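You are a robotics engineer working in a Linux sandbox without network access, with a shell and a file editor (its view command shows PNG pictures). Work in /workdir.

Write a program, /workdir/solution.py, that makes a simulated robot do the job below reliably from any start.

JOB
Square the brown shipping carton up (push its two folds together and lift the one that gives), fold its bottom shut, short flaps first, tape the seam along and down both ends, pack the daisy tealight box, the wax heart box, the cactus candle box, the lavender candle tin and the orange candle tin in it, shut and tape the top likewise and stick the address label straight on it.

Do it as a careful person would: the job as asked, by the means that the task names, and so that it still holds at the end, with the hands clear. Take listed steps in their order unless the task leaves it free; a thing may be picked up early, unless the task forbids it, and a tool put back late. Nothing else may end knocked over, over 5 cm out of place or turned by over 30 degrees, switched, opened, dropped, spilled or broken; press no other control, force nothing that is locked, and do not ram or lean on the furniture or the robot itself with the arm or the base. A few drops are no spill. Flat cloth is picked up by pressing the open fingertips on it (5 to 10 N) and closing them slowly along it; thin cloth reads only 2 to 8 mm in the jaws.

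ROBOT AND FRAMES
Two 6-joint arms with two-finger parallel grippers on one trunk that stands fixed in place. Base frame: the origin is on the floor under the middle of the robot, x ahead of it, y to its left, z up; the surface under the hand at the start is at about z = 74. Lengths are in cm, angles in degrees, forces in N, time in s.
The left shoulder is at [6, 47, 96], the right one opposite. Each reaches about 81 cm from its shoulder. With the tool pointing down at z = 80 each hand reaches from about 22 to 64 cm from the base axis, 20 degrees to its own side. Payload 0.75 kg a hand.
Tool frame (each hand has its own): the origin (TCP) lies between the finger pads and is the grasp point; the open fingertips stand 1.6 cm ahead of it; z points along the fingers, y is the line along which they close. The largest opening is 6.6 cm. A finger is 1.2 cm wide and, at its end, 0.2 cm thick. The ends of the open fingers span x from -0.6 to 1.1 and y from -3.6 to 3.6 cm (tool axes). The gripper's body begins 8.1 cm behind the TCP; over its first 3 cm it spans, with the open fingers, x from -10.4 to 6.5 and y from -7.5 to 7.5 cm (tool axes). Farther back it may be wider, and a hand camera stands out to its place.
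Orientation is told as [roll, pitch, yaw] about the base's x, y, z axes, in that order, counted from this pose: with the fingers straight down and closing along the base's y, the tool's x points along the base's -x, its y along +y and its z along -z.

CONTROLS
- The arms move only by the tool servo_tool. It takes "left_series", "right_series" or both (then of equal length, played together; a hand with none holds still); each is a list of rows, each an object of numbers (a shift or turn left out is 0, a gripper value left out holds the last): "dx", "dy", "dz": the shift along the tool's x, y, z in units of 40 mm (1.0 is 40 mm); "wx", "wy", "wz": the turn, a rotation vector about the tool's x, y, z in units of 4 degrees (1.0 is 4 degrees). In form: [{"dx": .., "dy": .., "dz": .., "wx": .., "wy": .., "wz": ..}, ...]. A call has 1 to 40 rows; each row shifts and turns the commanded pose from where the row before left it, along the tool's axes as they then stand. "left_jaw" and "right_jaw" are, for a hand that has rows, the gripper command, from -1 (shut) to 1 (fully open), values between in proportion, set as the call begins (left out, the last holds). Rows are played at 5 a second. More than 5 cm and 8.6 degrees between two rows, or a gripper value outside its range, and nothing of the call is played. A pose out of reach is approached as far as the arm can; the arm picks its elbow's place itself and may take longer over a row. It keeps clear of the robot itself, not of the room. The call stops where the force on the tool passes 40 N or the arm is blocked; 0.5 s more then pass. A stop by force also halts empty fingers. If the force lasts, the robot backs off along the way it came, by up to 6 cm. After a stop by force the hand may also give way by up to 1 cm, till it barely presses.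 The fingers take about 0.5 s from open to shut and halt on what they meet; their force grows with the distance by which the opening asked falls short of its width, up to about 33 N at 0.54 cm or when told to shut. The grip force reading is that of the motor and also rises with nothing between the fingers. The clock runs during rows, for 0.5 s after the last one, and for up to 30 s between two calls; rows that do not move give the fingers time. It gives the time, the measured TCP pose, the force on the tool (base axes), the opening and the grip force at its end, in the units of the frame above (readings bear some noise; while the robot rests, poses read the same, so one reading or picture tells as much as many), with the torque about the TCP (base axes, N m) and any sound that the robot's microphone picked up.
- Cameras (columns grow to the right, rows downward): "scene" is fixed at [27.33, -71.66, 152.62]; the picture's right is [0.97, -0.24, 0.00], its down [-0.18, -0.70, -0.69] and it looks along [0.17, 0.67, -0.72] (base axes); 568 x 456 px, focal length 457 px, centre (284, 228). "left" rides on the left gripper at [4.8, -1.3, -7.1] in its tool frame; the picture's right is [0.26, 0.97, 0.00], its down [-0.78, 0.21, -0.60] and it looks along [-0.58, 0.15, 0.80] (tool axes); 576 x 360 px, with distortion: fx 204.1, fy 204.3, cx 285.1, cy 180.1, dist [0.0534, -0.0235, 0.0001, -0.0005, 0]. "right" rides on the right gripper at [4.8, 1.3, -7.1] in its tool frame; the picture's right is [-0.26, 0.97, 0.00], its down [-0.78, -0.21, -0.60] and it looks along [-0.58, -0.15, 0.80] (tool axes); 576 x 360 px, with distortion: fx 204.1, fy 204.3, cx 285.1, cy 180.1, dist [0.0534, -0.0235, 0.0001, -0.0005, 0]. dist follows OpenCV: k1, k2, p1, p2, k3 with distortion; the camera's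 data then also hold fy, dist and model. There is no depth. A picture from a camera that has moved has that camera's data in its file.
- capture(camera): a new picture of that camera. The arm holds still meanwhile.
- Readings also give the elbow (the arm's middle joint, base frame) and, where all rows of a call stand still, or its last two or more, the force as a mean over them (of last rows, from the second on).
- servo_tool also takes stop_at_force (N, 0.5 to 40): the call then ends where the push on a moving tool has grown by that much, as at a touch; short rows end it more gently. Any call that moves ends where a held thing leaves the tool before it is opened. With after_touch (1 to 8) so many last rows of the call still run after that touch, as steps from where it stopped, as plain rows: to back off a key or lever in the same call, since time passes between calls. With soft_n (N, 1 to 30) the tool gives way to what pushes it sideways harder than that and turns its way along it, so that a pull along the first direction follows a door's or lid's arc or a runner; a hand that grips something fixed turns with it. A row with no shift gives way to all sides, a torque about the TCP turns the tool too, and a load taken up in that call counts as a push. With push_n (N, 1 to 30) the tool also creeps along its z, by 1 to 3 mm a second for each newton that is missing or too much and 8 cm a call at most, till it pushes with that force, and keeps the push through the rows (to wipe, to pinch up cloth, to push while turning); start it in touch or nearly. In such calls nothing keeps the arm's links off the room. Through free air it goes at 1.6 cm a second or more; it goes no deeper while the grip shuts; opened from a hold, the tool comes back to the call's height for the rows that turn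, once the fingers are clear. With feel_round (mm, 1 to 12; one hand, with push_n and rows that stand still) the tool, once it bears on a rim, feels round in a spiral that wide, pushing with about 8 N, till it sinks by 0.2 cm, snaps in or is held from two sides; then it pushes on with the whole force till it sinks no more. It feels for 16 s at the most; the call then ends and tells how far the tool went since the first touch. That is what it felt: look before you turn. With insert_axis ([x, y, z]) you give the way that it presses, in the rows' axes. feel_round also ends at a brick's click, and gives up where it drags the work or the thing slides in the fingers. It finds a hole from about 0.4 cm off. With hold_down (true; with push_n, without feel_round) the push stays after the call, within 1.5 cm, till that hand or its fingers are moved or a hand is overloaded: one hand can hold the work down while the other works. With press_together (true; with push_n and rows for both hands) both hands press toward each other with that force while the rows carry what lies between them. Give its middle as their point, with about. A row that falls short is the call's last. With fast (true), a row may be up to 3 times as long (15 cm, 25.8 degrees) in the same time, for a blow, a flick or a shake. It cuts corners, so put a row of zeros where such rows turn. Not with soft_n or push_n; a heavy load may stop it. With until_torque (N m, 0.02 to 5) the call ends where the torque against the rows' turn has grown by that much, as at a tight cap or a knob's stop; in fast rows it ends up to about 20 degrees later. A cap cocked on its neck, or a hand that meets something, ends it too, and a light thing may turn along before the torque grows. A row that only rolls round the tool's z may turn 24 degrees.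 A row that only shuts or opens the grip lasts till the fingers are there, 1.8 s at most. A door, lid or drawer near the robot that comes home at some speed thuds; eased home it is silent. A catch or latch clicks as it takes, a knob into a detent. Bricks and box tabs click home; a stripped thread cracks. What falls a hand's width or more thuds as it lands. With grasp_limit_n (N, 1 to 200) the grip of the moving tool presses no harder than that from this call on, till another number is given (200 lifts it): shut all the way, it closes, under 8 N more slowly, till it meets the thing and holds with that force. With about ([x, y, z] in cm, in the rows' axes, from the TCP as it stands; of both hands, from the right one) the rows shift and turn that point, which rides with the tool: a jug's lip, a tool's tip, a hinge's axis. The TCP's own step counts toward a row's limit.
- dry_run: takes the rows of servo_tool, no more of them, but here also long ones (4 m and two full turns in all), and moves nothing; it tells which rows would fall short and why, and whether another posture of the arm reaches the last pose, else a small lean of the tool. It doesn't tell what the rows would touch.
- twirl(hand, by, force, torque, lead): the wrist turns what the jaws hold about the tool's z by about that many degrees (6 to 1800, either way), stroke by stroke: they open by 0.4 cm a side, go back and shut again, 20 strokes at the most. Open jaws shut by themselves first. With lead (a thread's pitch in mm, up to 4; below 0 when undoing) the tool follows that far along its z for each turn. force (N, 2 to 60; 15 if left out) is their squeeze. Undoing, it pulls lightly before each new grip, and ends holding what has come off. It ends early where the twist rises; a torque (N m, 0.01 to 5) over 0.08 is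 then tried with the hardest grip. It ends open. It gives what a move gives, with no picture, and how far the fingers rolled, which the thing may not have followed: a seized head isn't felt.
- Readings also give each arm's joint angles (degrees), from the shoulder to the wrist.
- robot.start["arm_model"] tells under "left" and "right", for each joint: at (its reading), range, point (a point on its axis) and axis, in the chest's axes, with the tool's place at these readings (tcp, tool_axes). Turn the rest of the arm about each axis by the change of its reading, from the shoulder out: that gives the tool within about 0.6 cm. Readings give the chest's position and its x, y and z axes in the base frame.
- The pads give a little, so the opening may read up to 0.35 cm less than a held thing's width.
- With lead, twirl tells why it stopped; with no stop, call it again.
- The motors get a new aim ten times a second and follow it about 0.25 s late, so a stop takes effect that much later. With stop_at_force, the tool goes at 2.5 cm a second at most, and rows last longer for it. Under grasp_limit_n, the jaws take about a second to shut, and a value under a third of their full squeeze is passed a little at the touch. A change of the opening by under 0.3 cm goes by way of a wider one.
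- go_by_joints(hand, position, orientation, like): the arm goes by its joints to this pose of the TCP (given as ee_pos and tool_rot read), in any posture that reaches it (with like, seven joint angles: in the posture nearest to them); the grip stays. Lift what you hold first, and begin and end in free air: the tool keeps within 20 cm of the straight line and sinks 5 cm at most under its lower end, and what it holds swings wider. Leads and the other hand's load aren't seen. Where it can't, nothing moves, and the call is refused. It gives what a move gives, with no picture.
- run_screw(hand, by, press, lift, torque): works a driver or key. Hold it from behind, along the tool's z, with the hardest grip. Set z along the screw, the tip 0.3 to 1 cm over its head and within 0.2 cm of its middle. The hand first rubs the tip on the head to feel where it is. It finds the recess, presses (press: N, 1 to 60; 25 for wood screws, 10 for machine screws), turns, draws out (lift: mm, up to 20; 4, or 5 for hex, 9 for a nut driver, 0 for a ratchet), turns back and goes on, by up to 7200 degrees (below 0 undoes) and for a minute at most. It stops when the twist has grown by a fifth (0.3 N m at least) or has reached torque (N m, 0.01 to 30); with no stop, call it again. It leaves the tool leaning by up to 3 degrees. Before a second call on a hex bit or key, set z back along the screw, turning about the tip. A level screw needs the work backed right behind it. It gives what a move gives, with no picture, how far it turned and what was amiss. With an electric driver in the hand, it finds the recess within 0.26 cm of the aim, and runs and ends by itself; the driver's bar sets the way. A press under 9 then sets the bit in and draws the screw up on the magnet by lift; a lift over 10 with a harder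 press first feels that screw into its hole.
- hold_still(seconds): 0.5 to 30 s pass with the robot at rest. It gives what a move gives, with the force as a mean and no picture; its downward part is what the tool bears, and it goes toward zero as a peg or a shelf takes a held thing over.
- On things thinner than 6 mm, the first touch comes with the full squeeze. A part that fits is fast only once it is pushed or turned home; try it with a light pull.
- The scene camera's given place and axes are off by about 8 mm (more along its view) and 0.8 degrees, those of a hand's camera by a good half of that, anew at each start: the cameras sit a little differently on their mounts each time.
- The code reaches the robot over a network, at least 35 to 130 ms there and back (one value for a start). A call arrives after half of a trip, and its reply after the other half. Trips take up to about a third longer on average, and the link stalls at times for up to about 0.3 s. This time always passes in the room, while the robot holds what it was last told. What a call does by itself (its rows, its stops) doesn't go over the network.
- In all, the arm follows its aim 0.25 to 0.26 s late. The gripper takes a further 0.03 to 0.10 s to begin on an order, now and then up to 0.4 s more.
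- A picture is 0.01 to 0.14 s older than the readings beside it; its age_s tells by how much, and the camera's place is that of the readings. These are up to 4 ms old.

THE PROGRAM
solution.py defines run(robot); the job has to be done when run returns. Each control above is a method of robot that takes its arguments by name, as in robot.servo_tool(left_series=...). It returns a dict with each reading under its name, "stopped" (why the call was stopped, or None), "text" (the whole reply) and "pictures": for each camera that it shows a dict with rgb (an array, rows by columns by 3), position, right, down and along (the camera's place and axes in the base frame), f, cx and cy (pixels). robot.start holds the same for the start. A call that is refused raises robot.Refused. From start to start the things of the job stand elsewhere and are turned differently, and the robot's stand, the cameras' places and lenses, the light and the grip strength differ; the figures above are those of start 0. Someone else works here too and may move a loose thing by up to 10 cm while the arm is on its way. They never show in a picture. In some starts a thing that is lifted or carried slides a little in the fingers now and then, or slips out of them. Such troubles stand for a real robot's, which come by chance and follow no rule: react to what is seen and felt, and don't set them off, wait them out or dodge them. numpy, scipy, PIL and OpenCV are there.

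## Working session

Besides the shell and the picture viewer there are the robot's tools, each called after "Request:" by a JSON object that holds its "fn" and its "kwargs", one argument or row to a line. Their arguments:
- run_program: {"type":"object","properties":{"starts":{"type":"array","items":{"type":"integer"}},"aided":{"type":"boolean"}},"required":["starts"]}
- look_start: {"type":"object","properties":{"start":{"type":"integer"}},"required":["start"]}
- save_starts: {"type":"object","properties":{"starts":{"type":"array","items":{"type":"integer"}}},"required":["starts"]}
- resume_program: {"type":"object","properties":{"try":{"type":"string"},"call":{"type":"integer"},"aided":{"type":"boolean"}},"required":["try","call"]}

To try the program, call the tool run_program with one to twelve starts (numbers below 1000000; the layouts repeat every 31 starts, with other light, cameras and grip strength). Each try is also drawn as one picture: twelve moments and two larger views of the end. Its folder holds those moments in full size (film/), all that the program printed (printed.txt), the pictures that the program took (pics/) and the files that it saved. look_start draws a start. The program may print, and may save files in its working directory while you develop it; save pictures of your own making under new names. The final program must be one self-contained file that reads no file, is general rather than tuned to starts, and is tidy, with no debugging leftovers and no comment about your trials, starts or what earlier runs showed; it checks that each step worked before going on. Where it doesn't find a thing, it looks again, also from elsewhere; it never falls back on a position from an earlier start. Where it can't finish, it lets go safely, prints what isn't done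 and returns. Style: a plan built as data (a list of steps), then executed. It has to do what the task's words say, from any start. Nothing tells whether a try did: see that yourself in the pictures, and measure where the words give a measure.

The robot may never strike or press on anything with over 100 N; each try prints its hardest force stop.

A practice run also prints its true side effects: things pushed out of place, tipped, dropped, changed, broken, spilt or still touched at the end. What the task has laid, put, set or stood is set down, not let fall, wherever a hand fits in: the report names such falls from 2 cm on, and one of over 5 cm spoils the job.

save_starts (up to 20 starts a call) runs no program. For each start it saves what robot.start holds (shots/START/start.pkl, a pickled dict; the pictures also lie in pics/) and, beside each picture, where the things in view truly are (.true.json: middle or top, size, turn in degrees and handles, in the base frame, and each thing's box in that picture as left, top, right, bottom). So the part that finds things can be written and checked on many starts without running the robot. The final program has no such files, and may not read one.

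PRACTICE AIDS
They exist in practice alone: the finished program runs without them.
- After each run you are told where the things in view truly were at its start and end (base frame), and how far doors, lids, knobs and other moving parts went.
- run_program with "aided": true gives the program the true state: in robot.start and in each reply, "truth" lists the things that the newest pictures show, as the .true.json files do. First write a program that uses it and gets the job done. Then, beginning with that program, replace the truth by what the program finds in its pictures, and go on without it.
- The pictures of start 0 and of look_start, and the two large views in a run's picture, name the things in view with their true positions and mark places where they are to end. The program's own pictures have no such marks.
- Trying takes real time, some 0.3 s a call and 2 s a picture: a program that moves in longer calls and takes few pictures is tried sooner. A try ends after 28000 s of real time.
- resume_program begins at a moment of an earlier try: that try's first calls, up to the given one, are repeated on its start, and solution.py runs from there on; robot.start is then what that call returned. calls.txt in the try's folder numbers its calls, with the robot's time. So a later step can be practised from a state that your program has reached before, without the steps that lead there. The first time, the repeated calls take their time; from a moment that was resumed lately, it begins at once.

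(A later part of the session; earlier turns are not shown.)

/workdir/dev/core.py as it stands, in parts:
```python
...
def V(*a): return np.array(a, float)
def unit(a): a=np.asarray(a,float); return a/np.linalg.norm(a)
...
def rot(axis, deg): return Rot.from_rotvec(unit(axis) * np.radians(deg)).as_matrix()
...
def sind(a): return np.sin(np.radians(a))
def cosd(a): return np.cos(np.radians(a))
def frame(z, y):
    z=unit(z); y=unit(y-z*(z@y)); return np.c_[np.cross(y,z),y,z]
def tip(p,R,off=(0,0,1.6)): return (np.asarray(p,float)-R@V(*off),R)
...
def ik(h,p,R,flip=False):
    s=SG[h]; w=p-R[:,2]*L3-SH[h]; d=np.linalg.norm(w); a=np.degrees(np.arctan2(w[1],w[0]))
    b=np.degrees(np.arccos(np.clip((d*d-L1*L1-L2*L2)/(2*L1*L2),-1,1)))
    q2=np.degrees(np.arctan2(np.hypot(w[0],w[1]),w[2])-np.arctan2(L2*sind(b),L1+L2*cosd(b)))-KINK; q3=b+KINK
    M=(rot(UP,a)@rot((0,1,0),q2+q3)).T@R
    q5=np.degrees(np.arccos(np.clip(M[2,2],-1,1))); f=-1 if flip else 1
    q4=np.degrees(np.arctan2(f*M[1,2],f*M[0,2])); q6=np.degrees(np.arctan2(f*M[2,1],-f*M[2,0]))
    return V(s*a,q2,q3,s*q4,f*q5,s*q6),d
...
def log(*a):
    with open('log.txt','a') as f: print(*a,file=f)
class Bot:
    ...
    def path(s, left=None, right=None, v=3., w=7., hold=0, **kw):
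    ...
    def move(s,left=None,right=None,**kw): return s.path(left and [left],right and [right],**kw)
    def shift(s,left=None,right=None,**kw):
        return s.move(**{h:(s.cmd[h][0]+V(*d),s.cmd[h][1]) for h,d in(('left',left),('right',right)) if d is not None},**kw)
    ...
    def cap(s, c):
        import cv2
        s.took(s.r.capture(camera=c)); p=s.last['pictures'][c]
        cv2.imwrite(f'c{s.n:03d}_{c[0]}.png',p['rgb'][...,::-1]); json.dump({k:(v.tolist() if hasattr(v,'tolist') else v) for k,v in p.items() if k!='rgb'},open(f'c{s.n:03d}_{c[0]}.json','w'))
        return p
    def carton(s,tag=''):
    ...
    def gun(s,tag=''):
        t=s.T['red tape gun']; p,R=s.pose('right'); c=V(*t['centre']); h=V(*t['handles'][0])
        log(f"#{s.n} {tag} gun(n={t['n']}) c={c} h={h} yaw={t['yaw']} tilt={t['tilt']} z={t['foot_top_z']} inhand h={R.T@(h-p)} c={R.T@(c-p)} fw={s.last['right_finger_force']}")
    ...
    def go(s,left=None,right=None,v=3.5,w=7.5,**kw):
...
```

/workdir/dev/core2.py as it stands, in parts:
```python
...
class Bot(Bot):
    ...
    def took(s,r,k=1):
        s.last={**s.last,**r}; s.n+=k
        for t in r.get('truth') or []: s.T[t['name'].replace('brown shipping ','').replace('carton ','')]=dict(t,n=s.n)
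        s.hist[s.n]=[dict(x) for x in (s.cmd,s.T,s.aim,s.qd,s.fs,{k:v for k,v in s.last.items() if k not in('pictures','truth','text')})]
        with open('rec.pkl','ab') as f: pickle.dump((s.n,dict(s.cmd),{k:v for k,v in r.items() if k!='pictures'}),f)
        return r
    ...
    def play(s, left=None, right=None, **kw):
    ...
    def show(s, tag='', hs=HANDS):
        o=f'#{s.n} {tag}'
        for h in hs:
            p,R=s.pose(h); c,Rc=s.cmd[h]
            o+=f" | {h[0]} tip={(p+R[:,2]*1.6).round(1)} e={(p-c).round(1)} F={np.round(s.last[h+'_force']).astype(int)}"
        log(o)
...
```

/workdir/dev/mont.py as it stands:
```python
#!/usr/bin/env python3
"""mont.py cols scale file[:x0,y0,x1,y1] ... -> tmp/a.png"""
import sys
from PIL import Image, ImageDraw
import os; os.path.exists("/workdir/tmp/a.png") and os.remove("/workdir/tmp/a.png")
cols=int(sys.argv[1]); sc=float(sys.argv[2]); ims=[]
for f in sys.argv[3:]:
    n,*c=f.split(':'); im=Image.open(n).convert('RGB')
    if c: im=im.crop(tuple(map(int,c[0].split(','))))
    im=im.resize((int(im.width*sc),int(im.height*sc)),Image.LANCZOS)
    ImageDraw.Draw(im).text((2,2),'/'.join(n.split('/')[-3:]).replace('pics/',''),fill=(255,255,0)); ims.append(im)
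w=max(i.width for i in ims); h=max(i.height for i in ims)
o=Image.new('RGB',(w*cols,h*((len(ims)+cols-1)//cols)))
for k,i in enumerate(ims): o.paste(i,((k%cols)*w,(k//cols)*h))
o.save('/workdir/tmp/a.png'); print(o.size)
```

```bash
cd /workdir && cat $(dev/last)/log.txt | sed 's/ pe gun.*\]\] / /; s/| rW.*//' | cut -c1-200; dev/mont.py 4 .75 runs/012_start25/c0{03,09,15,21,27,33,37,43}_l.png
```

```text
#20 85 t=34.4 carton [42.5, -12.3, 74.4] yaw -85.0 tilt 1  | lW [41.4, -0.5, 83.3] 88.9 
#21 rel t=35.7 carton [42.5, -12.3, 74.3] yaw -85.0 tilt 0  | lW [41.5, -1.6, 82.9] 80.6 
#22 rel t=37.0 carton [42.5, -12.4, 74.3] yaw -85.0 tilt 1  | lW [41.5, -2.8, 82.6] 72.2 
#23 rel t=38.2 carton [42.4, -12.4, 74.2] yaw -85.0 tilt 0  | lW [41.7, -3.8, 82.3] 65.5 
#24 rel t=39.4 carton [42.4, -12.5, 74.2] yaw -85.0 tilt 0  | lW [41.7, -3.9, 82.2] 65.0 
#25 wait t=50.0 carton [42.4, -12.6, 74.2] yaw -85.0 tilt 0  | lW [41.7, -4.1, 82.2] 65.0 
#27 125 t=56.5 carton [43.0, -16.1, 82.3] yaw -85.0 tilt 43  | lW [42.2, -7.3, 99.2] 133.5 
#29 85 t=85.8 carton [42.7, -12.9, 75.5] yaw -85.0 tilt 6  | lW [41.6, -0.7, 85.4] 97.6 
#30 rel t=87.0 carton [42.7, -12.8, 74.2] yaw -85.0 tilt 0  | lW [41.7, -1.7, 82.8] 82.9 
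#31 rel t=88.2 carton [42.7, -12.8, 74.2] yaw -85.0 tilt 0  | lW [41.7, -3.0, 82.6] 74.0 
#32 rel t=89.4 carton [42.7, -12.8, 74.2] yaw -85.0 tilt 0  | lW [41.9, -3.6, 82.4] 70.2 
#33 rel t=90.8 carton [42.7, -12.8, 74.2] yaw -85.0 tilt 0  | lW [41.9, -3.6, 82.4] 70.2 
#34 wait t=101.5 carton [42.7, -12.8, 74.2] yaw -85.0 tilt 0  | lW [41.9, -3.6, 82.4] 70.2 
  TEXT 36 ['left hand out of reach, approached as far as the arm can: row 15 (row 15: the arm is stretched; short by 0.6 cm and 0.0 degrees)', 'stopped in row 15 (left hand): the force on the tool pas
STOP stopped in row 15 (left hand): the force on the tool passed its limit at 40 N (the readings are from after the stop); the commanded pose is now the measured one
#36 145 t=107.8 carton [44.8, -18.1, 82.4] yaw -88.0 tilt 43  | lW [44.6, -9.5, 99.3] 132.3 
  TEXT 37 ['left hand out of reach, approached as far as the arm can: row 14 (row 14: joint 6 at its end (1 is at the shoulder); short by 1.0 cm and 1.0 degrees)']
STOP None
#37 85 t=111.2 carton [43.0, -12.9, 76.9] yaw -84.0 tilt 13  | lW [41.6, -0.8, 88.2] 105.0 
#38 rel t=112.5 carton [42.9, -12.8, 76.8] yaw -84.0 tilt 12  | lW [41.5, -2.0, 88.0] 95.9 
#39 rel t=113.7 carton [42.7, -12.2, 74.3] yaw -84.0 tilt 1  | lW [41.5, -2.5, 82.7] 73.4 
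#40 rel t=114.9 carton [42.1, -11.8, 74.2] yaw -85.0 tilt 0  | lW [41.3, -3.3, 82.1] 64.9 
#41 rel t=116.1 carton [42.1, -11.8, 74.2] yaw -85.0 tilt 0  | lW [41.3, -3.3, 82.1] 64.9 
#42 wait t=126.7 carton [42.1, -11.8, 74.2] yaw -85.0 tilt 0  | lW [41.3, -3.3, 82.1] 64.9 
  TEXT 43 ['left hand out of reach, approached as far as the arm can: row 3 (row 3: joint 6 at its end (1 is at the shoulder); short by 0.8 cm and 1.0 degrees)']
STOP None
  TEXT 44 ['left hand out of reach, approached as far as the arm can: row 1 (row 1: joint 6 at its end (1 is at the shoulder); short by 0.9 cm and 1.0 degrees)']
STOP None
#44 145 t=128.8 carton [42.6, -11.8, 74.2] yaw -83.0 tilt 0  | lW [41.5, -1.9, 82.6] 74.8 
  TEXT 46 ['stopped in row 6 (left hand): the force on the tool passed its limit at 40 N (the readings are from after the stop); the commanded pose is now the measured one']
STOP stopped in row 6 (left hand): the force on the tool passed its limit at 40 N (the readings are from after the stop); the commanded pose is now the measured one
#46 85 t=156.1 carton [45.0, -18.7, 82.0] yaw -87.0 tilt 41  | lW [44.4, -9.1, 98.4] 134.2 
#47 rel t=157.4 carton [44.9, -18.2, 81.2] yaw -86.0 tilt 36  | lW [44.3, -9.2, 96.9] 120.8 
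#48 rel t=158.6 carton [44.8, -17.5, 80.2] yaw -86.0 tilt 30  | lW [44.3, -9.2, 94.6] 105.5 
#49 rel t=159.9 carton [44.5, -15.7, 74.2] yaw -85.0 tilt 0  | lW [43.6, -5.0, 82.8] 79.9 
#50 rel t=161.1 carton [44.5, -15.7, 74.2] yaw -85.0 tilt 0  | lW [43.6, -5.0, 82.8] 79.9 
#51 wait t=171.7 carton [44.5, -15.7, 74.2] yaw -85.0 tilt 0  | lW [43.6, -5.0, 82.8] 79.9 Traceback (most recent call last):
  File "/workdir/dev/mont.py", line 8, in <module>
    n,*c=f.split(':'); im=Image.open(n).convert('RGB')
                          ~~~~~~~~~~^^^
    fp = builtins.open(filename, "rb")
FileNotFoundError: [Errno 2] No such file or directory: 'runs/012_start25/c015_l.png'
```

View /workdir/tmp/a.png

```text
The path /workdir/tmp/a.png does not exist. Please provide a valid path.
```

```bash
cd /workdir
cat > dev/e6.py <<'E'
RESUME=dict(start=11,n0=28,cmds='012_start11')
def main(b):
    t=b.T['carton']; u=-V(cosd(t['yaw']),sind(t['yaw']),0); v=np.cross(u,UP); c=V(*t['centre'][:2],74.2)
    A=c+12*u; B=c-12*u; a0=b.T['left wall']['now']
    RL=frame(-UP*cosd(55)-u*sind(55)+v*.2, -u)
    RR=frame(u,UP)
    for y in (UP,-UP): log([ik('right',*tip(B+12*UP,rot(u,r)@frame(u,y)))[0].round() for r in (0,45,90)])
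    def at(a,gap):
        w=-u*cosd(a)+UP*sind(a)
        return tip(A+w*10.3+u*(.2+gap),RL),tip(B+w*15.7-UP*3.4-u*(.2+gap),RR)
    l,r=at(a0,2)
    b.go(left=[(l[0]+UP*3+u*3,l[1])],right=[(b.cmd['right'][0]-u*6+UP*3,b.cmd['right'][1]),(r[0]+UP*8-u*3,r[1])],right_jaw=1); b.move(l,r); b.cap('scene'); b.show()
    b.move(*at(a0,-.4),v=.6); b.show(); b.carton()
    P=[at(a,-.4-.3*(a-a0)/(90-a0)) for a in np.linspace(a0,90,12)[1:]]; b.play([p[0] for p in P],[p[1] for p in P]); b.show(); b.cap('scene'); b.carton()
    l,r=at(90,-.7); lt=l[0]+1.6*RL[:,2]; m=c+8.5*UP
    def turned(th,dz):
        Q=rot(u,th); return tip(m+dz*UP+Q@(lt-m),RL),(m+dz*UP+Q@(r[0]-m),Q@r[1])
    b.move(*turned(0,9),v=1.5); b.show(); b.carton()
    for t0 in (0,45):
        P=[turned(a,9) for a in np.linspace(t0,t0+45,9)[1:]]; b.play([p[0] for p in P],[p[1] for p in P]); b.show(); b.cap('scene'); b.carton()
    b.move(*turned(90,5),v=1); b.show(); b.cap('scene'); b.carton()
    b.shift(u*5,-u*5,v=1); b.cap('scene'); b.carton()
E
dev/mk e6.py; dev/mont.py 4 .75 $(ls runs/012_start25/c0*_l.png | sed -n '1p;4p;6p;9p;12p;15p;17p;20p')
```

```text
(1728, 540)
```

View /workdir/tmp/a.png

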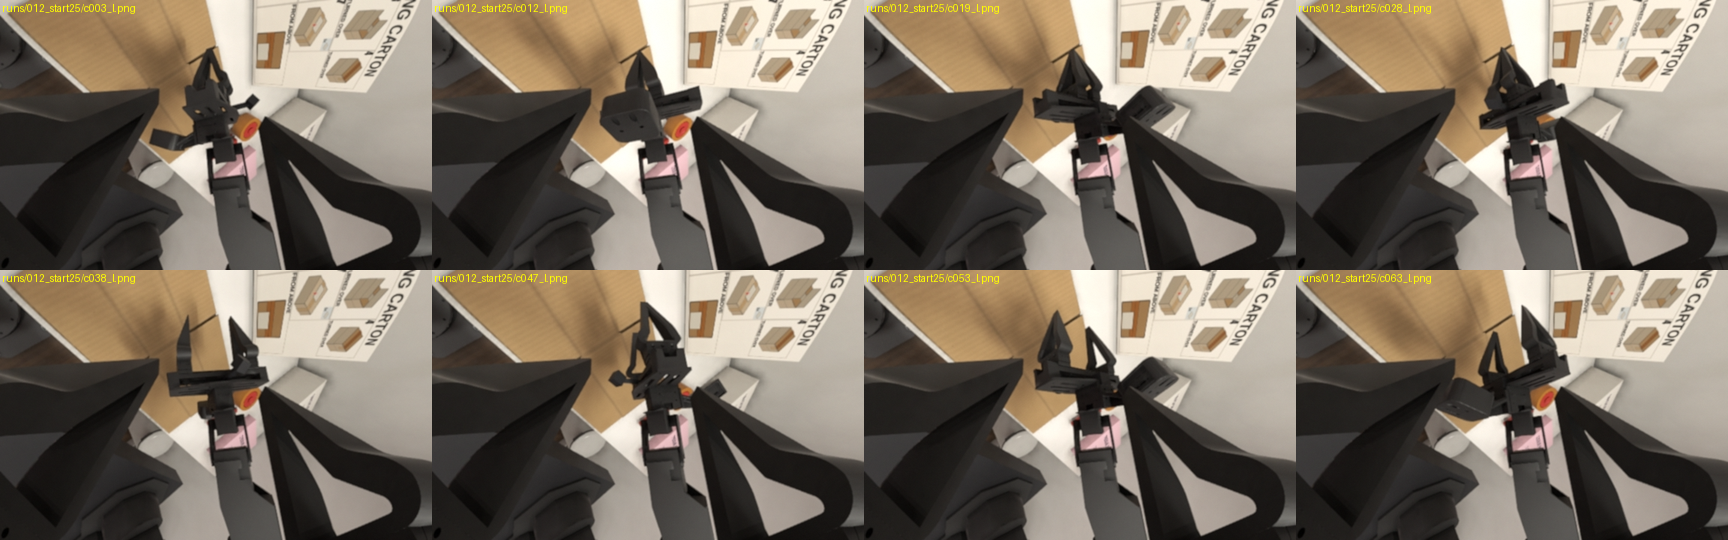

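Request:
{"fn": "resume_program", "kwargs": {
  "try": "012_start11",
  "call": 28,
  "aided": true
}}

```text
start 11: the program ran to its end; ended at 71 s after 16 calls; force stops 0; side effects: none; picture: runs/014_start11/film.png
truly, at the start (base frame, cm): brown shipping carton middle [41.7, -11.5, 74.2], turned -84.0 degrees; daisy tealight box middle [42.2, 21.9, 75.2], turned -75.0 degrees; brown shipping carton inside top [37.3, -11.9, 82.8], turned -84.0 degrees; wax heart box middle [33.7, 25.1, 75.3], turned -82.0 degrees; cactus candle box middle [31.8, 11.5, 76.0], turned -38.0 degrees; lavender candle tin middle [46.2, 9.4, 75.9], turned -85.0 degrees; orange candle tin middle [59.5, 24.9, 75.9], turned 122.0 degrees; address label middle [57.1, 12.1, 81.5], turned -80.0 degrees; brown shipping carton left bottom flap middle [32.4, -8.9, 74.9], turned to 0.0 degrees (shut 90.0, open 0.0); brown shipping carton front bottom flap middle [32.4, -12.4, 74.2], turned to 0.0 degrees (shut 90.0, open 0.0); brown shipping carton left wall middle [41.4, -8.0, 74.9], turned to 2.0 degrees (shut 90.0, open 0.0); brown shipping carton back bottom flap middle [34.0, -29.3, 75.2], turned to 0.0 degrees (shut 90.0, open 0.0); brown shipping carton left top flap middle [50.3, -7.1, 74.9], turned to 0.0 degrees (shut 90.0, open 0.0); label feeder middle [59.7, 12.6, 77.7], turned -80.0 degrees; brown shipping carton front top flap middle [51.1, -10.6, 74.2], turned to 0.0 degrees (shut 90.0, open 0.0); brown shipping carton back wall middle [43.4, -28.4, 75.2], turned to 178.0 degrees (shut 90.0, open 0.0)
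truly, at the end (base frame, cm): brown shipping carton middle [33.5, -13.3, 87.6], turned -86.0 degrees; daisy tealight box middle [42.2, 21.9, 75.2], turned -75.0 degrees; wax heart box middle [33.7, 25.1, 75.3], turned -82.0 degrees; cactus candle box middle [31.8, 11.5, 76.0], turned -38.0 degrees; lavender candle tin middle [46.2, 9.4, 75.9], turned -85.0 degrees; orange candle tin middle [59.5, 24.9, 75.9], turned 122.0 degrees; address label middle [57.1, 12.1, 81.5], turned -80.0 degrees; brown shipping carton left wall middle [41.3, -0.6, 87.6], turned to 89.4 degrees (shut 90.0, open 0.0); brown shipping carton right wall middle [43.1, -24.9, 87.6], turned to 89.4 degrees (shut 90.0, open 0.0); brown shipping carton left bottom flap middle [41.3, -0.6, 96.6], turned to 0.0 degrees (shut 90.0, open 0.0); brown shipping carton right top flap middle [43.0, -24.9, 78.7], turned to -0.0 degrees (shut 90.0, open 0.0); brown shipping carton right bottom flap middle [43.0, -24.9, 96.6], turned to -0.0 degrees (shut 90.0, open 0.0); brown shipping carton left top flap middle [41.3, -0.6, 78.7], turned to 0.0 degrees (shut 90.0, open 0.0); brown shipping carton back wall middle [50.9, -12.2, 87.6], turned to 90.6 degrees (shut 90.0, open 0.0); brown shipping carton back top flap middle [50.9, -12.2, 78.3], turned to 0.1 degrees (shut 90.0, open 0.0); brown shipping carton back bottom flap middle [50.9, -12.2, 97.0], turned to 0.0 degrees (shut 90.0, open 0.0)
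truly, parts that move: brown shipping carton left bottom flap turns from 90 (shut) to 0 (open) degrees: 0 at the start, 0 to 0 on the way, 0 at the end; brown shipping carton front bottom flap turns from 90 (shut) to 0 (open) degrees: 0 at the start, 0 to 0.7 on the way, 0.7 at the end; brown shipping carton left wall turns from 90 (shut) to 0 (open) degrees: 2 at the start, 2 to 131.6 on the way, 89.4 at the end; brown shipping carton back bottom flap turns from 90 (shut) to 0 (open) degrees: 0 at the start, 0 to 0 on the way, 0 at the end; brown shipping carton left top flap turns from 90 (shut) to 0 (open) degrees: 0 at the start, 0 to 0 on the way, 0 at the end; brown shipping carton front top flap turns from 90 (shut) to 0 (open) degrees: 0 at the start, 0 to 0 on the way, 0 at the end; brown shipping carton back wall turns from 90 (shut) to 0 (open) degrees: 178 at the start, 48.4 to 178 on the way, 90.6 at the end; brown shipping carton right wall turns from 90 (shut) to 0 (open) degrees: 131.6 at the start, 64.6 to 131.6 on the way, 89.4 at the end
```

```bash
cd /workdir && cat > dev/lg <<'E'
#!/bin/sh
cd /workdir; cat ${1:-$(dev/last)}/log.txt | sed 's/ pe gun.*\]\] / /; s/| rW[^|]*//; s/| bW[^|]*//; s/  */ /g' | cut -c1-220
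E
chmod +x dev/lg; dev/lg
```

```text
[array([ 2., 45., 108., 87., 91., -63.]), array([ 2., 45., 108., 87., 91., -18.]), array([ 2., 45., 108., 87., 91., 27.])]
[array([ 2., 45., 108., 87., 91., 117.]), array([ 2., 45., 108., 87., 91., 162.]), array([ 2., 45., 108., 87., 91., -153.])]
#32 | l tip=[41.9 -3.2 83.7] e=[ 0.6 -0.9 0.3] F=[-4 7 4] | r tip=[ 43.9 -32.8 85.1] e=[-0.1 0.1 0.1] F=[-6 -1 5]
#33 | l tip=[43. -5. 83.9] e=[ 1.4 -0.3 0.5] F=[-9 22 11] | r tip=[ 44.2 -31.4 85.1] e=[ 0.4 -0.9 0.1] F=[ 9 -15 -7]
#33 t=57.8 carton [43.1, -13.2, 74.2] yaw -86.0 tilt 0 | lW [42.5, -4.5, 82.2] 66.2 | lB 0 rB -0 bB 0 lT 0 rT -0
#34 | l tip=[43.2 -0.5 84.6] e=[1.9 0.1 0.2] F=[ 7 5 -2] | r tip=[ 43.9 -24.9 86.6] e=[ 0.6 -1.3 0.1] F=[ 7 -17 -6]
#35 t=60.6 carton [43.3, -12.9, 74.2] yaw -87.0 tilt 0 | lW [42.6, -0.7, 82.9] 89.8 | lB 0 rB -0 bB 0 lT 0 rT -0
#36 | l tip=[43.4 -0.5 92. ] e=[ 2.2 0.1 -1.4] F=[ 0 18 -8] | r tip=[ 43.8 -24.8 95.4] e=[ 0.6 -1.2 -0.1] F=[ 6 -17 -6]
#36 t=62.6 carton [43.4, -12.8, 82.3] yaw -88.0 tilt 4 | lW [43.0, -0.7, 90.2] 86.0 | lB 0 rB -0 bB 0 lT 0 rT -0
#37 | l tip=[44.3 -0.5 92.5] e=[ 1.8 -0.1 -0.4] F=[-11 24 0] | r tip=[ 46.6 -24.8 94.4] e=[ 0.7 -1.5 0. ] F=[ -7 -17 4]
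#38 t=64.8 carton [37.1, -13.2, 84.7] yaw -87.0 tilt 44 | lW [42.5, -0.8, 90.9] 89.5 | lB 0 rB -0 bB 0 lT 0 rT -0
#39 | l tip=[44.9 -0.5 91.4] e=[ 1.8 -0.1 -0.2] F=[-4 18 3] | r tip=[ 47.9 -24.8 91.9] e=[ 0.9 -1.5 0.2] F=[ -4 -16 4]
#40 t=67.2 carton [34.1, -13.4, 90.7] yaw -88.0 tilt 89 | lW [42.2, -0.8, 91.1] 90.0 | lB 0 rB -0 bB 0 lT 0 rT -0 bT 0
#41 | l tip=[45.1 -0.1 88. ] e=[2. 0.3 0.4] F=[ 0 14 6] | r tip=[ 48. -24.4 88.8] e=[ 1. -1.2 1.1] F=[ -7 -15 13]
#42 t=68.9 carton [34.1, -13.0, 87.6] yaw -88.0 tilt 90 | lW [42.3, -0.5, 87.6] 90.1 | lB 0 rB -0 bB 0 lT 0 rT -0 bT 1
#44 t=70.8 carton [33.5, -13.3, 87.6] yaw -86.0 tilt 90 | lW [41.3, -0.6, 87.6] 89.4 | lB 0 rB -0 bB 0 lT 0 rT -0 bT 0
```

```bash
cd /workdir
cat >> dev/core2.py <<'E'
def box(b):
    l,r=V(*b.T['left wall']['centre']),V(*b.T['right wall']['centre']); u=unit((l-r)*V(1,1,0)); return (l+r)/2,u,np.cross(u,UP)
def both(b,f,xs,**kw):
    P=[f(x) for x in xs]; return b.play(*[[p[i] for p in P] if P[0][i] is not None else None for i in(0,1)],**kw)
E
cat > dev/e7.py <<'E'
RESUME=dict(start=11,n0=44,cmds='014_start11')
def main(b):
    b.took(b.r.hold_still(seconds=10)); b.carton()
    c,u,v=box(b)
    RL=frame(-UP-.45*u+.1*v,-v); RR=frame(-UP+.45*u,v)
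    def short(a,r=5,gap=.8):
        d=lambda s:c+UP*4.7+s*u*12+r*(UP*cosd(a)-s*u*sind(a))+gap*(s*u*cosd(a)+.4*UP*sind(a))
        return tip(d(1),RL),tip(d(-1),RR)
    l,r=short(0,6,4); log(ik('left',*l),ik('right',*r))
    b.shift(UP*6,UP*8-u*3); b.go(l,r,left_jaw=0,right_jaw=0); b.move(*short(0,6,1.5)); b.show(); b.cap('scene'); b.carton()
    for a in(0,30,60):
        both(b,lambda x:short(x,6-x/60),np.linspace(a,a+30,5)[1:]); b.carton(a+30)
    b.show(); b.cap('scene')
    b.shift(UP*9,UP*9,v=1); b.cap('scene'); b.carton('rel'); b.took(b.r.hold_still(seconds=5)); b.carton()
    b.move(*short(0,9,1.5)); b.move(*short(0,6,1.5))
    both(b,lambda x:short(x,6-x/60),np.linspace(0,125,15)); b.show(); b.cap('scene'); b.carton(125)
    b.shift(UP*12,UP*12,v=1); b.cap('scene'); b.carton('rel'); b.took(b.r.hold_still(seconds=10)); b.carton(); b.cap('left')
E
dev/mk e7.py; tail -3 runs/014_start11/calls.txt | cut -c1-150
```

```text
42 69.0 s capture
43 70.8 s servo_tool
44 70.9 s capture
```

Request:
{"fn": "resume_program", "kwargs": {
  "try": "014_start11",
  "call": 44,
  "aided": true
}}

```text
start 11: the program ran to its end; ended at 119 s after 20 calls; force stops 0; side effects: none; picture: runs/015_start11/film.png
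truly, at the start (base frame, cm): brown shipping carton middle [41.7, -11.5, 74.2], turned -84.0 degrees; daisy tealight box middle [42.2, 21.9, 75.2], turned -75.0 degrees; brown shipping carton inside top [37.3, -11.9, 82.8], turned -84.0 degrees; wax heart box middle [33.7, 25.1, 75.3], turned -82.0 degrees; cactus candle box middle [31.8, 11.5, 76.0], turned -38.0 degrees; lavender candle tin middle [46.2, 9.4, 75.9], turned -85.0 degrees; orange candle tin middle [59.5, 24.9, 75.9], turned 122.0 degrees; address label middle [57.1, 12.1, 81.5], turned -80.0 degrees; brown shipping carton left bottom flap middle [32.4, -8.9, 74.9], turned to 0.0 degrees (shut 90.0, open 0.0); brown shipping carton front bottom flap middle [32.4, -12.4, 74.2], turned to 0.0 degrees (shut 90.0, open 0.0); brown shipping carton left wall middle [41.4, -8.0, 74.9], turned to 2.0 degrees (shut 90.0, open 0.0); brown shipping carton back bottom flap middle [34.0, -29.3, 75.2], turned to 0.0 degrees (shut 90.0, open 0.0); brown shipping carton left top flap middle [50.3, -7.1, 74.9], turned to 0.0 degrees (shut 90.0, open 0.0); label feeder middle [59.7, 12.6, 77.7], turned -80.0 degrees; brown shipping carton front top flap middle [51.1, -10.6, 74.2], turned to 0.0 degrees (shut 90.0, open 0.0); brown shipping carton back wall middle [43.4, -28.4, 75.2], turned to 178.0 degrees (shut 90.0, open 0.0)
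truly, at the end (base frame, cm): brown shipping carton middle [36.2, -17.2, 87.6], turned -62.0 degrees; daisy tealight box middle [42.2, 21.9, 75.2], turned -75.0 degrees; brown shipping carton inside top [43.8, -13.1, 92.1], turned -62.0 degrees; wax heart box middle [33.7, 25.1, 75.3], turned -82.0 degrees; cactus candle box middle [31.8, 11.5, 76.0], turned -38.0 degrees; lavender candle tin middle [46.2, 9.4, 75.9], turned -85.0 degrees; address label middle [57.1, 12.1, 81.5], turned -80.0 degrees; brown shipping carton left bottom flap middle [39.2, -6.4, 96.6], turned to 0.8 degrees (shut 90.0, open 0.0); brown shipping carton front bottom flap middle [36.3, -17.2, 97.0], turned to 1.4 degrees (shut 90.0, open 0.0); brown shipping carton right bottom flap middle [50.5, -28.1, 96.6], turned to -1.5 degrees (shut 90.0, open 0.0); brown shipping carton back bottom flap middle [53.6, -17.1, 97.0], turned to -1.0 degrees (shut 90.0, open 0.0); brown shipping carton left wall middle [39.2, -6.4, 87.6], turned to 61.6 degrees (shut 90.0, open 0.0); brown shipping carton right wall middle [50.5, -28.0, 87.6], turned to 61.6 degrees (shut 90.0, open 0.0); brown shipping carton back wall middle [53.5, -17.1, 87.6], turned to 118.4 degrees (shut 90.0, open 0.0); brown shipping carton left top flap middle [39.2, -6.5, 78.7], turned to 1.1 degrees (shut 90.0, open 0.0); brown shipping carton front top flap middle [36.1, -17.2, 78.3], turned to -0.4 degrees (shut 90.0, open 0.0)
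truly, parts that move: brown shipping carton left bottom flap turns from 90 (shut) to 0 (open) degrees: 0 at the start, 0 to 3.7 on the way, 0.8 at the end; brown shipping carton front bottom flap turns from 90 (shut) to 0 (open) degrees: 0 at the start, -1 to 1.7 on the way, 1.4 at the end; brown shipping carton left wall turns from 90 (shut) to 0 (open) degrees: 2 at the start, 2 to 90.1 on the way, 61.6 at the end; brown shipping carton back bottom flap turns from 90 (shut) to 0 (open) degrees: 0 at the start, -1.1 to 0 on the way, -1 at the end; brown shipping carton left top flap turns from 90 (shut) to 0 (open) degrees: 0 at the start, 0 to 1.1 on the way, 1.1 at the end; brown shipping carton front top flap turns from 90 (shut) to 0 (open) degrees: 0 at the start, -0.4 to 0 on the way, -0.4 at the end; brown shipping carton back wall turns from 90 (shut) to 0 (open) degrees: 178 at the start, 89.9 to 178 on the way, 118.4 at the end; brown shipping carton right wall turns from 90 (shut) to 0 (open) degrees: 64.6 at the start, 29.4 to 90.1 on the way, 61.6 at the end
```

```bash
cd /workdir && dev/lg; dev/mont.py 3 .9 $(dev/last)/c0*.png
```

```text
#45 t=81.5 carton [33.5, -13.3, 87.6] yaw -86.0 tilt 90 | lW [41.3, -0.6, 87.6] 89.4 | lB 0 rB -0 lT 0 rT -0 bT 0
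(array([ 47.31, 24.6 , 70.88, 11.91, 62.52, 139.21]), np.float64(52.58524978073365)) (array([13.96, 7.78, 95.54, 24.9 , 73.89, 93.3 ]), np.float64(44.945107920274296))
#48 | l tip=[41.7 -0.7 98.5] e=[ 0.5 -1.5 0.2] F=[-11 13 -5] | r tip=[ 43.2 -26.5 98.5] e=[-0. -0.3 0.2] F=[-8 -4 -1]
#49 t=86.8 carton [32.3, -14.0, 87.6] yaw -78.0 tilt 90 | lW [38.6, -2.1, 87.6] 78.0 | lB 0 rB 1 fB 1 bB 0 rT -0
#50 30 t=88.4 carton [33.1, -13.6, 87.6] yaw -48.0 tilt 90 | lW [33.8, -4.8, 87.6] 45.0 | lB 4 rB 4 fB -1 bB -1 lT 0
#51 60 t=89.9 carton [33.5, -13.4, 87.6] yaw -37.0 tilt 90 | lW [32.5, -6.6, 87.6] 31.7 | lB 3 rB 3 fB -1 bB -1 lT 0
#52 90 t=91.3 carton [33.6, -13.5, 87.6] yaw -33.0 tilt 90 | lW [32.1, -7.1, 87.6] 29.4 | lB 2 rB 2 fB -1 bB -1 lT 0
#52 | l tip=[42.2 -6.5 92.2] e=[ 0.6 -1.3 -0.3] F=[ 4 -3 6] | r tip=[ 42.8 -20.3 92.7] e=[ 0. -0.1 0.1] F=[ 1 -1 5]
REACH left 59.84065308560673 [ 52.85 45.88 29.34 8.48 81.5 148.69]
REACH left 60.25260144380197 [ 52.85 47.95 23.4 8.41 85.33 149.26]
 TEXT 54 ['left hand out of reach, approached as far as the arm can: row 4 (row 4: the arm is stretched; short by 0.6 cm and 0.0 degrees)']
STOP None
#55 rel t=92.9 carton [31.5, -16.5, 91.5] yaw -27.0 tilt 104 | lW [29.2, -10.2, 90.7] 30.8 | lB 3 rB 2 fB -1 bB -1 rT -0
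#56 t=98.6 carton [31.8, -16.7, 91.3] yaw -26.0 tilt 105 | lW [29.5, -10.5, 90.4] 30.6 | lB 3 rB 2 fB -1 bB -1 rT -0
#59 | l tip=[41.3 -4.4 90.7] e=[-0.3 0. 0.4] F=[ 7 -10 2] | r tip=[ 43.2 -20.1 92.9] e=[0.3 0.9 2.5] F=[ 5 4 18]
#60 125 t=104.7 carton [37.2, -15.0, 88.0] yaw -54.0 tilt 89 | lW [38.8, -5.5, 88.4] 50.4 | lB 0 rB -9 fB 1 bB -1 lT 1
REACH left 59.917914382581294 [ 52.38 44.6 28.38 8.62 83.78 148.56]
#62 rel t=107.9 carton [36.2, -17.2, 87.6] yaw -62.0 tilt 90 | lW [39.2, -6.4, 87.6] 61.6 | lB 1 rB -2 fB 1 bB -1 lT 1
#63 t=118.6 carton [36.2, -17.2, 87.6] yaw -62.0 tilt 90 | lW [39.2, -6.4, 87.6] 61.6 | lB 1 rB -2 fB 1 bB -1 lT 1
(1554, 820)
```

View /workdir/tmp/a.png

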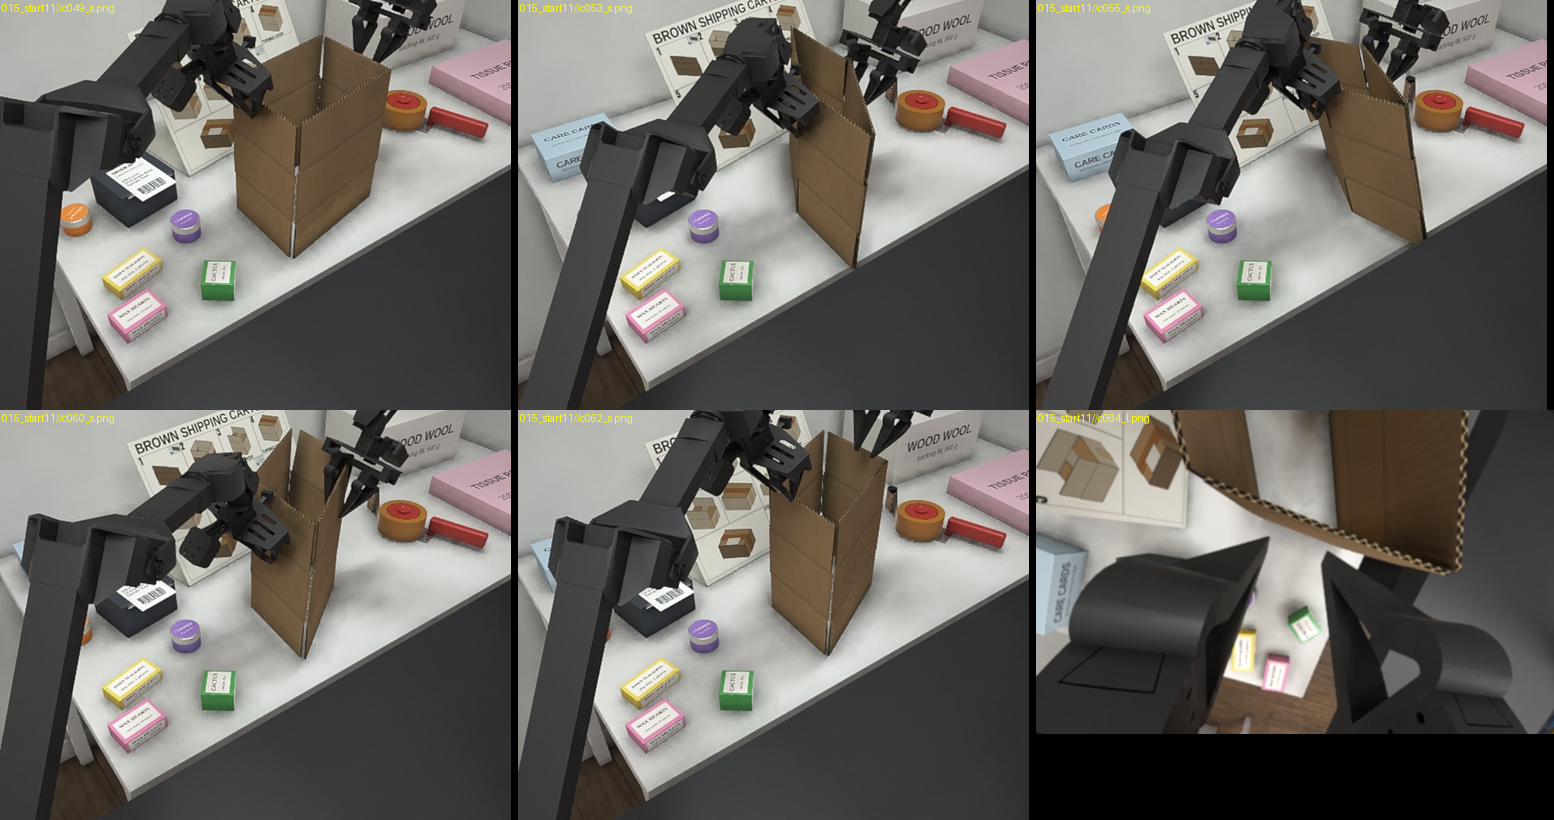

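```bash
cd /workdir && cat > tmp/t6.py <<'E'
import sys; sys.path.insert(0,'/workdir/dev')
from core import *
import pickle
H=pickle.load(open('runs/'+sys.argv[1]+'/cmds.pkl','rb'))
h=sys.argv[2]
for n in map(int,sys.argv[3:]):
    cmd,T,aim,qd,fs,last=H[n]; q=np.delete(last[h+'_joint angles'],2); qa=ik(h,*aim[h])[0]
    print(n,q,'aim-q',qa-q,'fs',fs[h].round(1),last[h+'_force'],last[h+'_moment'])
E
python3 tmp/t6.py 015_start11 left 0 1 2 3 27 30 31 33 43 45 46 47 48 50 52 61 63; python3 tmp/t6.py 015_start11 right 0 1 2 27 30 31 43 45 46 47 48 61; python3 - <<'E'
import pickle
for s in range(8):
    r=pickle.load(open(f'/workdir/shots/{s}/start.pkl','rb')); print([r[h+k] for h in('left','right') for k in('_ee_pos','_tool_rot')])
E
```

```text
0 [40.6  7.7 84.7  0.1 88.2 40.5] aim-q [-0.   -0.28  0.   -0.   -0.   -0.  ] fs [0. 0. 0. 0. 0. 0.] [0.3, -0.1, -0.4] [0.01, 0.0, 0.0]
1 [  45.3   34.1   86.3   29.9   41.  -150.2] aim-q [ 0.21  0.24  0.28  0.39 -0.04 -0.36] fs [ 1.  1.  1.  1. -1. -1.] [1.0, -0.6, 4.4] [0.17, 0.16, -0.12]
2 [  45.3   44.6   87.3   39.    31.5 -161.4] aim-q [ 0.21  0.37  0.08  0.89 -0.44 -0.76] fs [ 1.   1.   0.1  1.  -1.  -1. ] [-2.6, 4.1, 3.8] [0.13, 0.22, -0.2]
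3 [  45.4   44.7   87.3   39.1   31.1 -161.8] aim-q [ 0.11  0.65 -0.07  1.16 -0.3  -0.78] fs [ 1.   1.  -0.2  1.  -1.  -1. ] [-4.9, 6.4, 5.3] [0.14, 0.19, -0.16]
27 [  43.3   30.3   90.9   38.4   39.8 -158.7] aim-q [-1.59 -3.85  5.51  8.5  -2.93 -9.32] fs [-1. -1.  1. -1.  1.  1.] [2.1, -3.9, -5.3] [-0.08, -0.15, 0.17]
30 [ 45.6  30.  100.3  91.1  20.6 137.5] aim-q [ -0.99  -0.41   4.8   15.97   3.12 -16.21] fs [ 1.  1.  1.  1. -1.  1.] [1.3, -0.6, 1.9] [-0.12, 0.1, -0.22]
31 [ 47.8  36.8  94.3  95.4  19.1 133.8] aim-q [ -0.68  -0.14   3.86  17.32   3.24 -17.21] fs [ 1.  1. -1.  1. -1. -1.] [-4.5, 6.7, 3.8] [-0.1, 0.1, -0.24]
33 [ 48.8  39.4  89.1  90.8  17.  140.3] aim-q [  0.14  -0.09   3.62  16.64   3.17 -16.7 ] fs [ 1.  1. -1. -1. -1.  1.] [-8.7, 22.0, 11.1] [-0.07, 0.17, -0.15]
43 [ 40.7  26.3 103.8  87.9  24.9 137.1] aim-q [ -1.75  -2.33   4.95  13.56   3.24 -14.24] fs [-1. -1.  1.  1.  1. -1.] [7.1, -7.7, -4.1] [0.01, 0.0, -0.07]
45 [ 40.7  26.  104.2  88.3  24.8 136.9] aim-q [ -1.75  -2.03   4.55  13.16   3.34 -14.04] fs [-1. -1.  1.  1.  1. -1.] [5.2, -3.9, -3.6] [-0.05, 0.01, -0.09]
46 [ 40.7  20.5  99.9  67.2  26.9 160.2] aim-q [ -1.75  -3.59   5.37  14.02   1.17 -14.8 ] fs [-1.  -1.  -1.  -1.   0.9  1. ] [0.6, -1.1, -5.7] [-0.01, -0.14, 0.2]
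47 [ 48.2  30.4  60.1  10.1  71.8 139.6] aim-q [-1.38 -5.29 10.57  2.76 -7.23 -3.76] fs [ 1.  1. -1. -1.  1. -1.] [-9.8, 11.7, -4.5] [-0.22, -0.09, 0.05]
48 [ 49.8  35.3  52.    9.2  74.8 141.4] aim-q [-1.19 -5.72 11.37  2.64 -7.82 -2.48] fs [ 1.  1. -1. -1.  1.  1.] [-10.6, 12.7, -4.8] [-0.22, -0.12, 0.01]
50 [ 51.9  45.2  36.8   8.2  79.9 144.4] aim-q [ -0.98  -8.14  15.84   2.43 -10.13  -2.37] fs [ 1.  1. -1. -1.  1.  1.] [-11.7, 16.9, -5.2] [-0.23, -0.12, 0.01]
52 [ 53.1  51.8  33.7   7.9  76.4 145.7] aim-q [ -0.74  -8.54  17.54   2.52 -11.31  -3.11] fs [ 1.   1.   1.  -0.5 -1.  -0.2] [4.0, -3.0, 6.4] [0.24, 0.16, -0.02]
61 [ 51.7  44.6  29.1  10.2  85.7 145.4] aim-q [-0.07  0.51 -0.93 -0.63  0.13  0.29] fs [-0.9  1.  -1.  -1.   1.   1. ] [-12.8, 15.4, -5.8] [-0.22, -0.09, 0.0]
63 [ 51.6  45.   28.4  10.1  86.1 145.5] aim-q [ 0.03  0.11 -0.23 -0.53 -0.27  0.19] fs [-0.9  1.  -1.  -1.   1.   1. ] [-6.3, 7.3, -2.3] [-0.15, -0.08, -0.04]
0 [52.  17.6 67.3  0.1 95.7 51.7] aim-q [ 0.   -0.27 -0.   -0.    0.    0.  ] fs [0. 0. 0. 0. 0. 0.] [-0.5, -0.3, -0.2] [0.01, 0.0, -0.02]
1 [  8.4  17.1 108.5  -1.9  57.1 -91.1] aim-q [-0.27 -1.38  0.19 -0.88  0.14 -0.08] fs [-1. -1.  1. -1. -1. -1.] [7.2, 1.6, -0.7] [-0.03, 0.22, -0.05]
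2 [  8.3  29.4 111.1  -1.8  42.6 -91.6] aim-q [-0.17  0.36  0.49 -0.98 -0.3   0.42] fs [-1.  1.  1. -1. -1. -1.] [1.7, -0.4, 3.8] [-0.07, 0.2, 0.04]
27 [ 21.4  11.   96.   -2.4  75.9 -78.2] aim-q [ 0.25 -1.11 -1.15 -0.38  0.71  0.54] fs [-1. -1. -1. -1.  1. -1.] [1.0, 0.2, -5.7] [0.13, -0.19, 0.02]
30 [-14.1  37.4 105.3  72.5 105.5 -56. ] aim-q [-0.23 -0.23  0.24 -0.42 -0.5   0.44] fs [-1.  1.  1.  1.  1.  1.] [-0.2, 0.9, 2.6] [-0.15, -0.04, -0.06]
31 [-10.   48.5 103.9  73.9 100.5 -65.8] aim-q [-0.08  0.27 -0.44 -0.11 -0.88  0.08] fs [ 1.  1. -1.  1. -1. -1.] [-6.3, -0.8, 4.9] [0.18, 0.08, 0.19]
43 [-2.9 47.1 98.2 80.8 98.  31.8] aim-q [-0.43  0.1  -0.42 -0.6  -0.11  0.77] fs [-1.   1.  -1.  -1.   1.   0.8] [-8.4, 1.1, 5.0] [-0.2, -0.05, -0.21]
45 [-3.  47.3 97.9 80.8 98.1 32. ] aim-q [-0.33 -0.1  -0.12 -0.6  -0.21  0.57] fs [-1.   1.  -1.  -1.   1.   0.8] [-3.6, 0.4, 2.8] [-0.1, -0.05, -0.1]
46 [ -7.1  36.4  98.9  78.9 102.   41.8] aim-q [-0.11 -2.01  0.08 -0.5  -0.22  0.48] fs [-1. -1. -0. -1.  1.  1.] [5.8, 0.3, -5.4] [-0.13, -0.01, -0.21]
47 [13.9  7.5 96.2 22.9 76.7 90. ] aim-q [ 0.59 -1.38 -0.56 -0.78 -0.5   0.76] fs [ 1. -1. -1. -1. -1.  1.] [3.0, 0.0, -4.4] [0.03, 0.25, 0.12]
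48 [17.4  8.2 95.1 22.6 75.5 93.5] aim-q [ 0.65  0.84 -0.7  -0.66 -0.47  0.68] fs [ 1.  1. -1. -1. -1.  1.] [-7.7, -3.9, -1.2] [0.01, 0.14, 0.06]
61 [ 24.9   8.6  84.3  20.5  80.5 104.3] aim-q [-0.1   0.09  0.08 -0.07 -0.03 -0.04] fs [-1. -1. -1. -1.  1.  1.] [0.9, 0.3, -6.2] [0.14, -0.14, -0.06]
[[39.31, 14.23, 97.39], [0.5, 0.6, 0.0], [33.2, -12.28, 99.69], [-0.6, 0.4, 0.1]]
[[37.03, 19.49, 99.45], [0.5, 0.5, -0.1], [33.51, -11.4, 101.12], [-0.6, 0.5, 0.1]]
[[32.8, 13.37, 100.93], [0.6, 0.4, -0.1], [35.73, -21.81, 104.01], [-0.4, 0.2, 0.1]]
[[32.5, 26.3, 107.24], [0.2, 0.4, 0.0], [35.08, -4.45, 99.95], [-0.8, 0.5, 0.1]]
[[35.6, 21.94, 100.3], [0.4, 0.5, 0.0], [32.76, -13.46, 105.23], [-0.6, 0.4, 0.0]]
[[39.75, 20.82, 101.74], [0.5, 0.5, 0.0], [33.44, -11.44, 101.99], [-0.5, 0.5, 0.2]]
[[37.55, 18.42, 100.79], [0.5, 0.5, 0.0], [33.85, -10.35, 99.96], [-0.6, 0.4, 0.1]]
[[38.6, 16.16, 98.59], [0.6, 0.6, 0.0], [27.61, -9.02, 107.89], [-0.5, 0.3, 0.1]]
```

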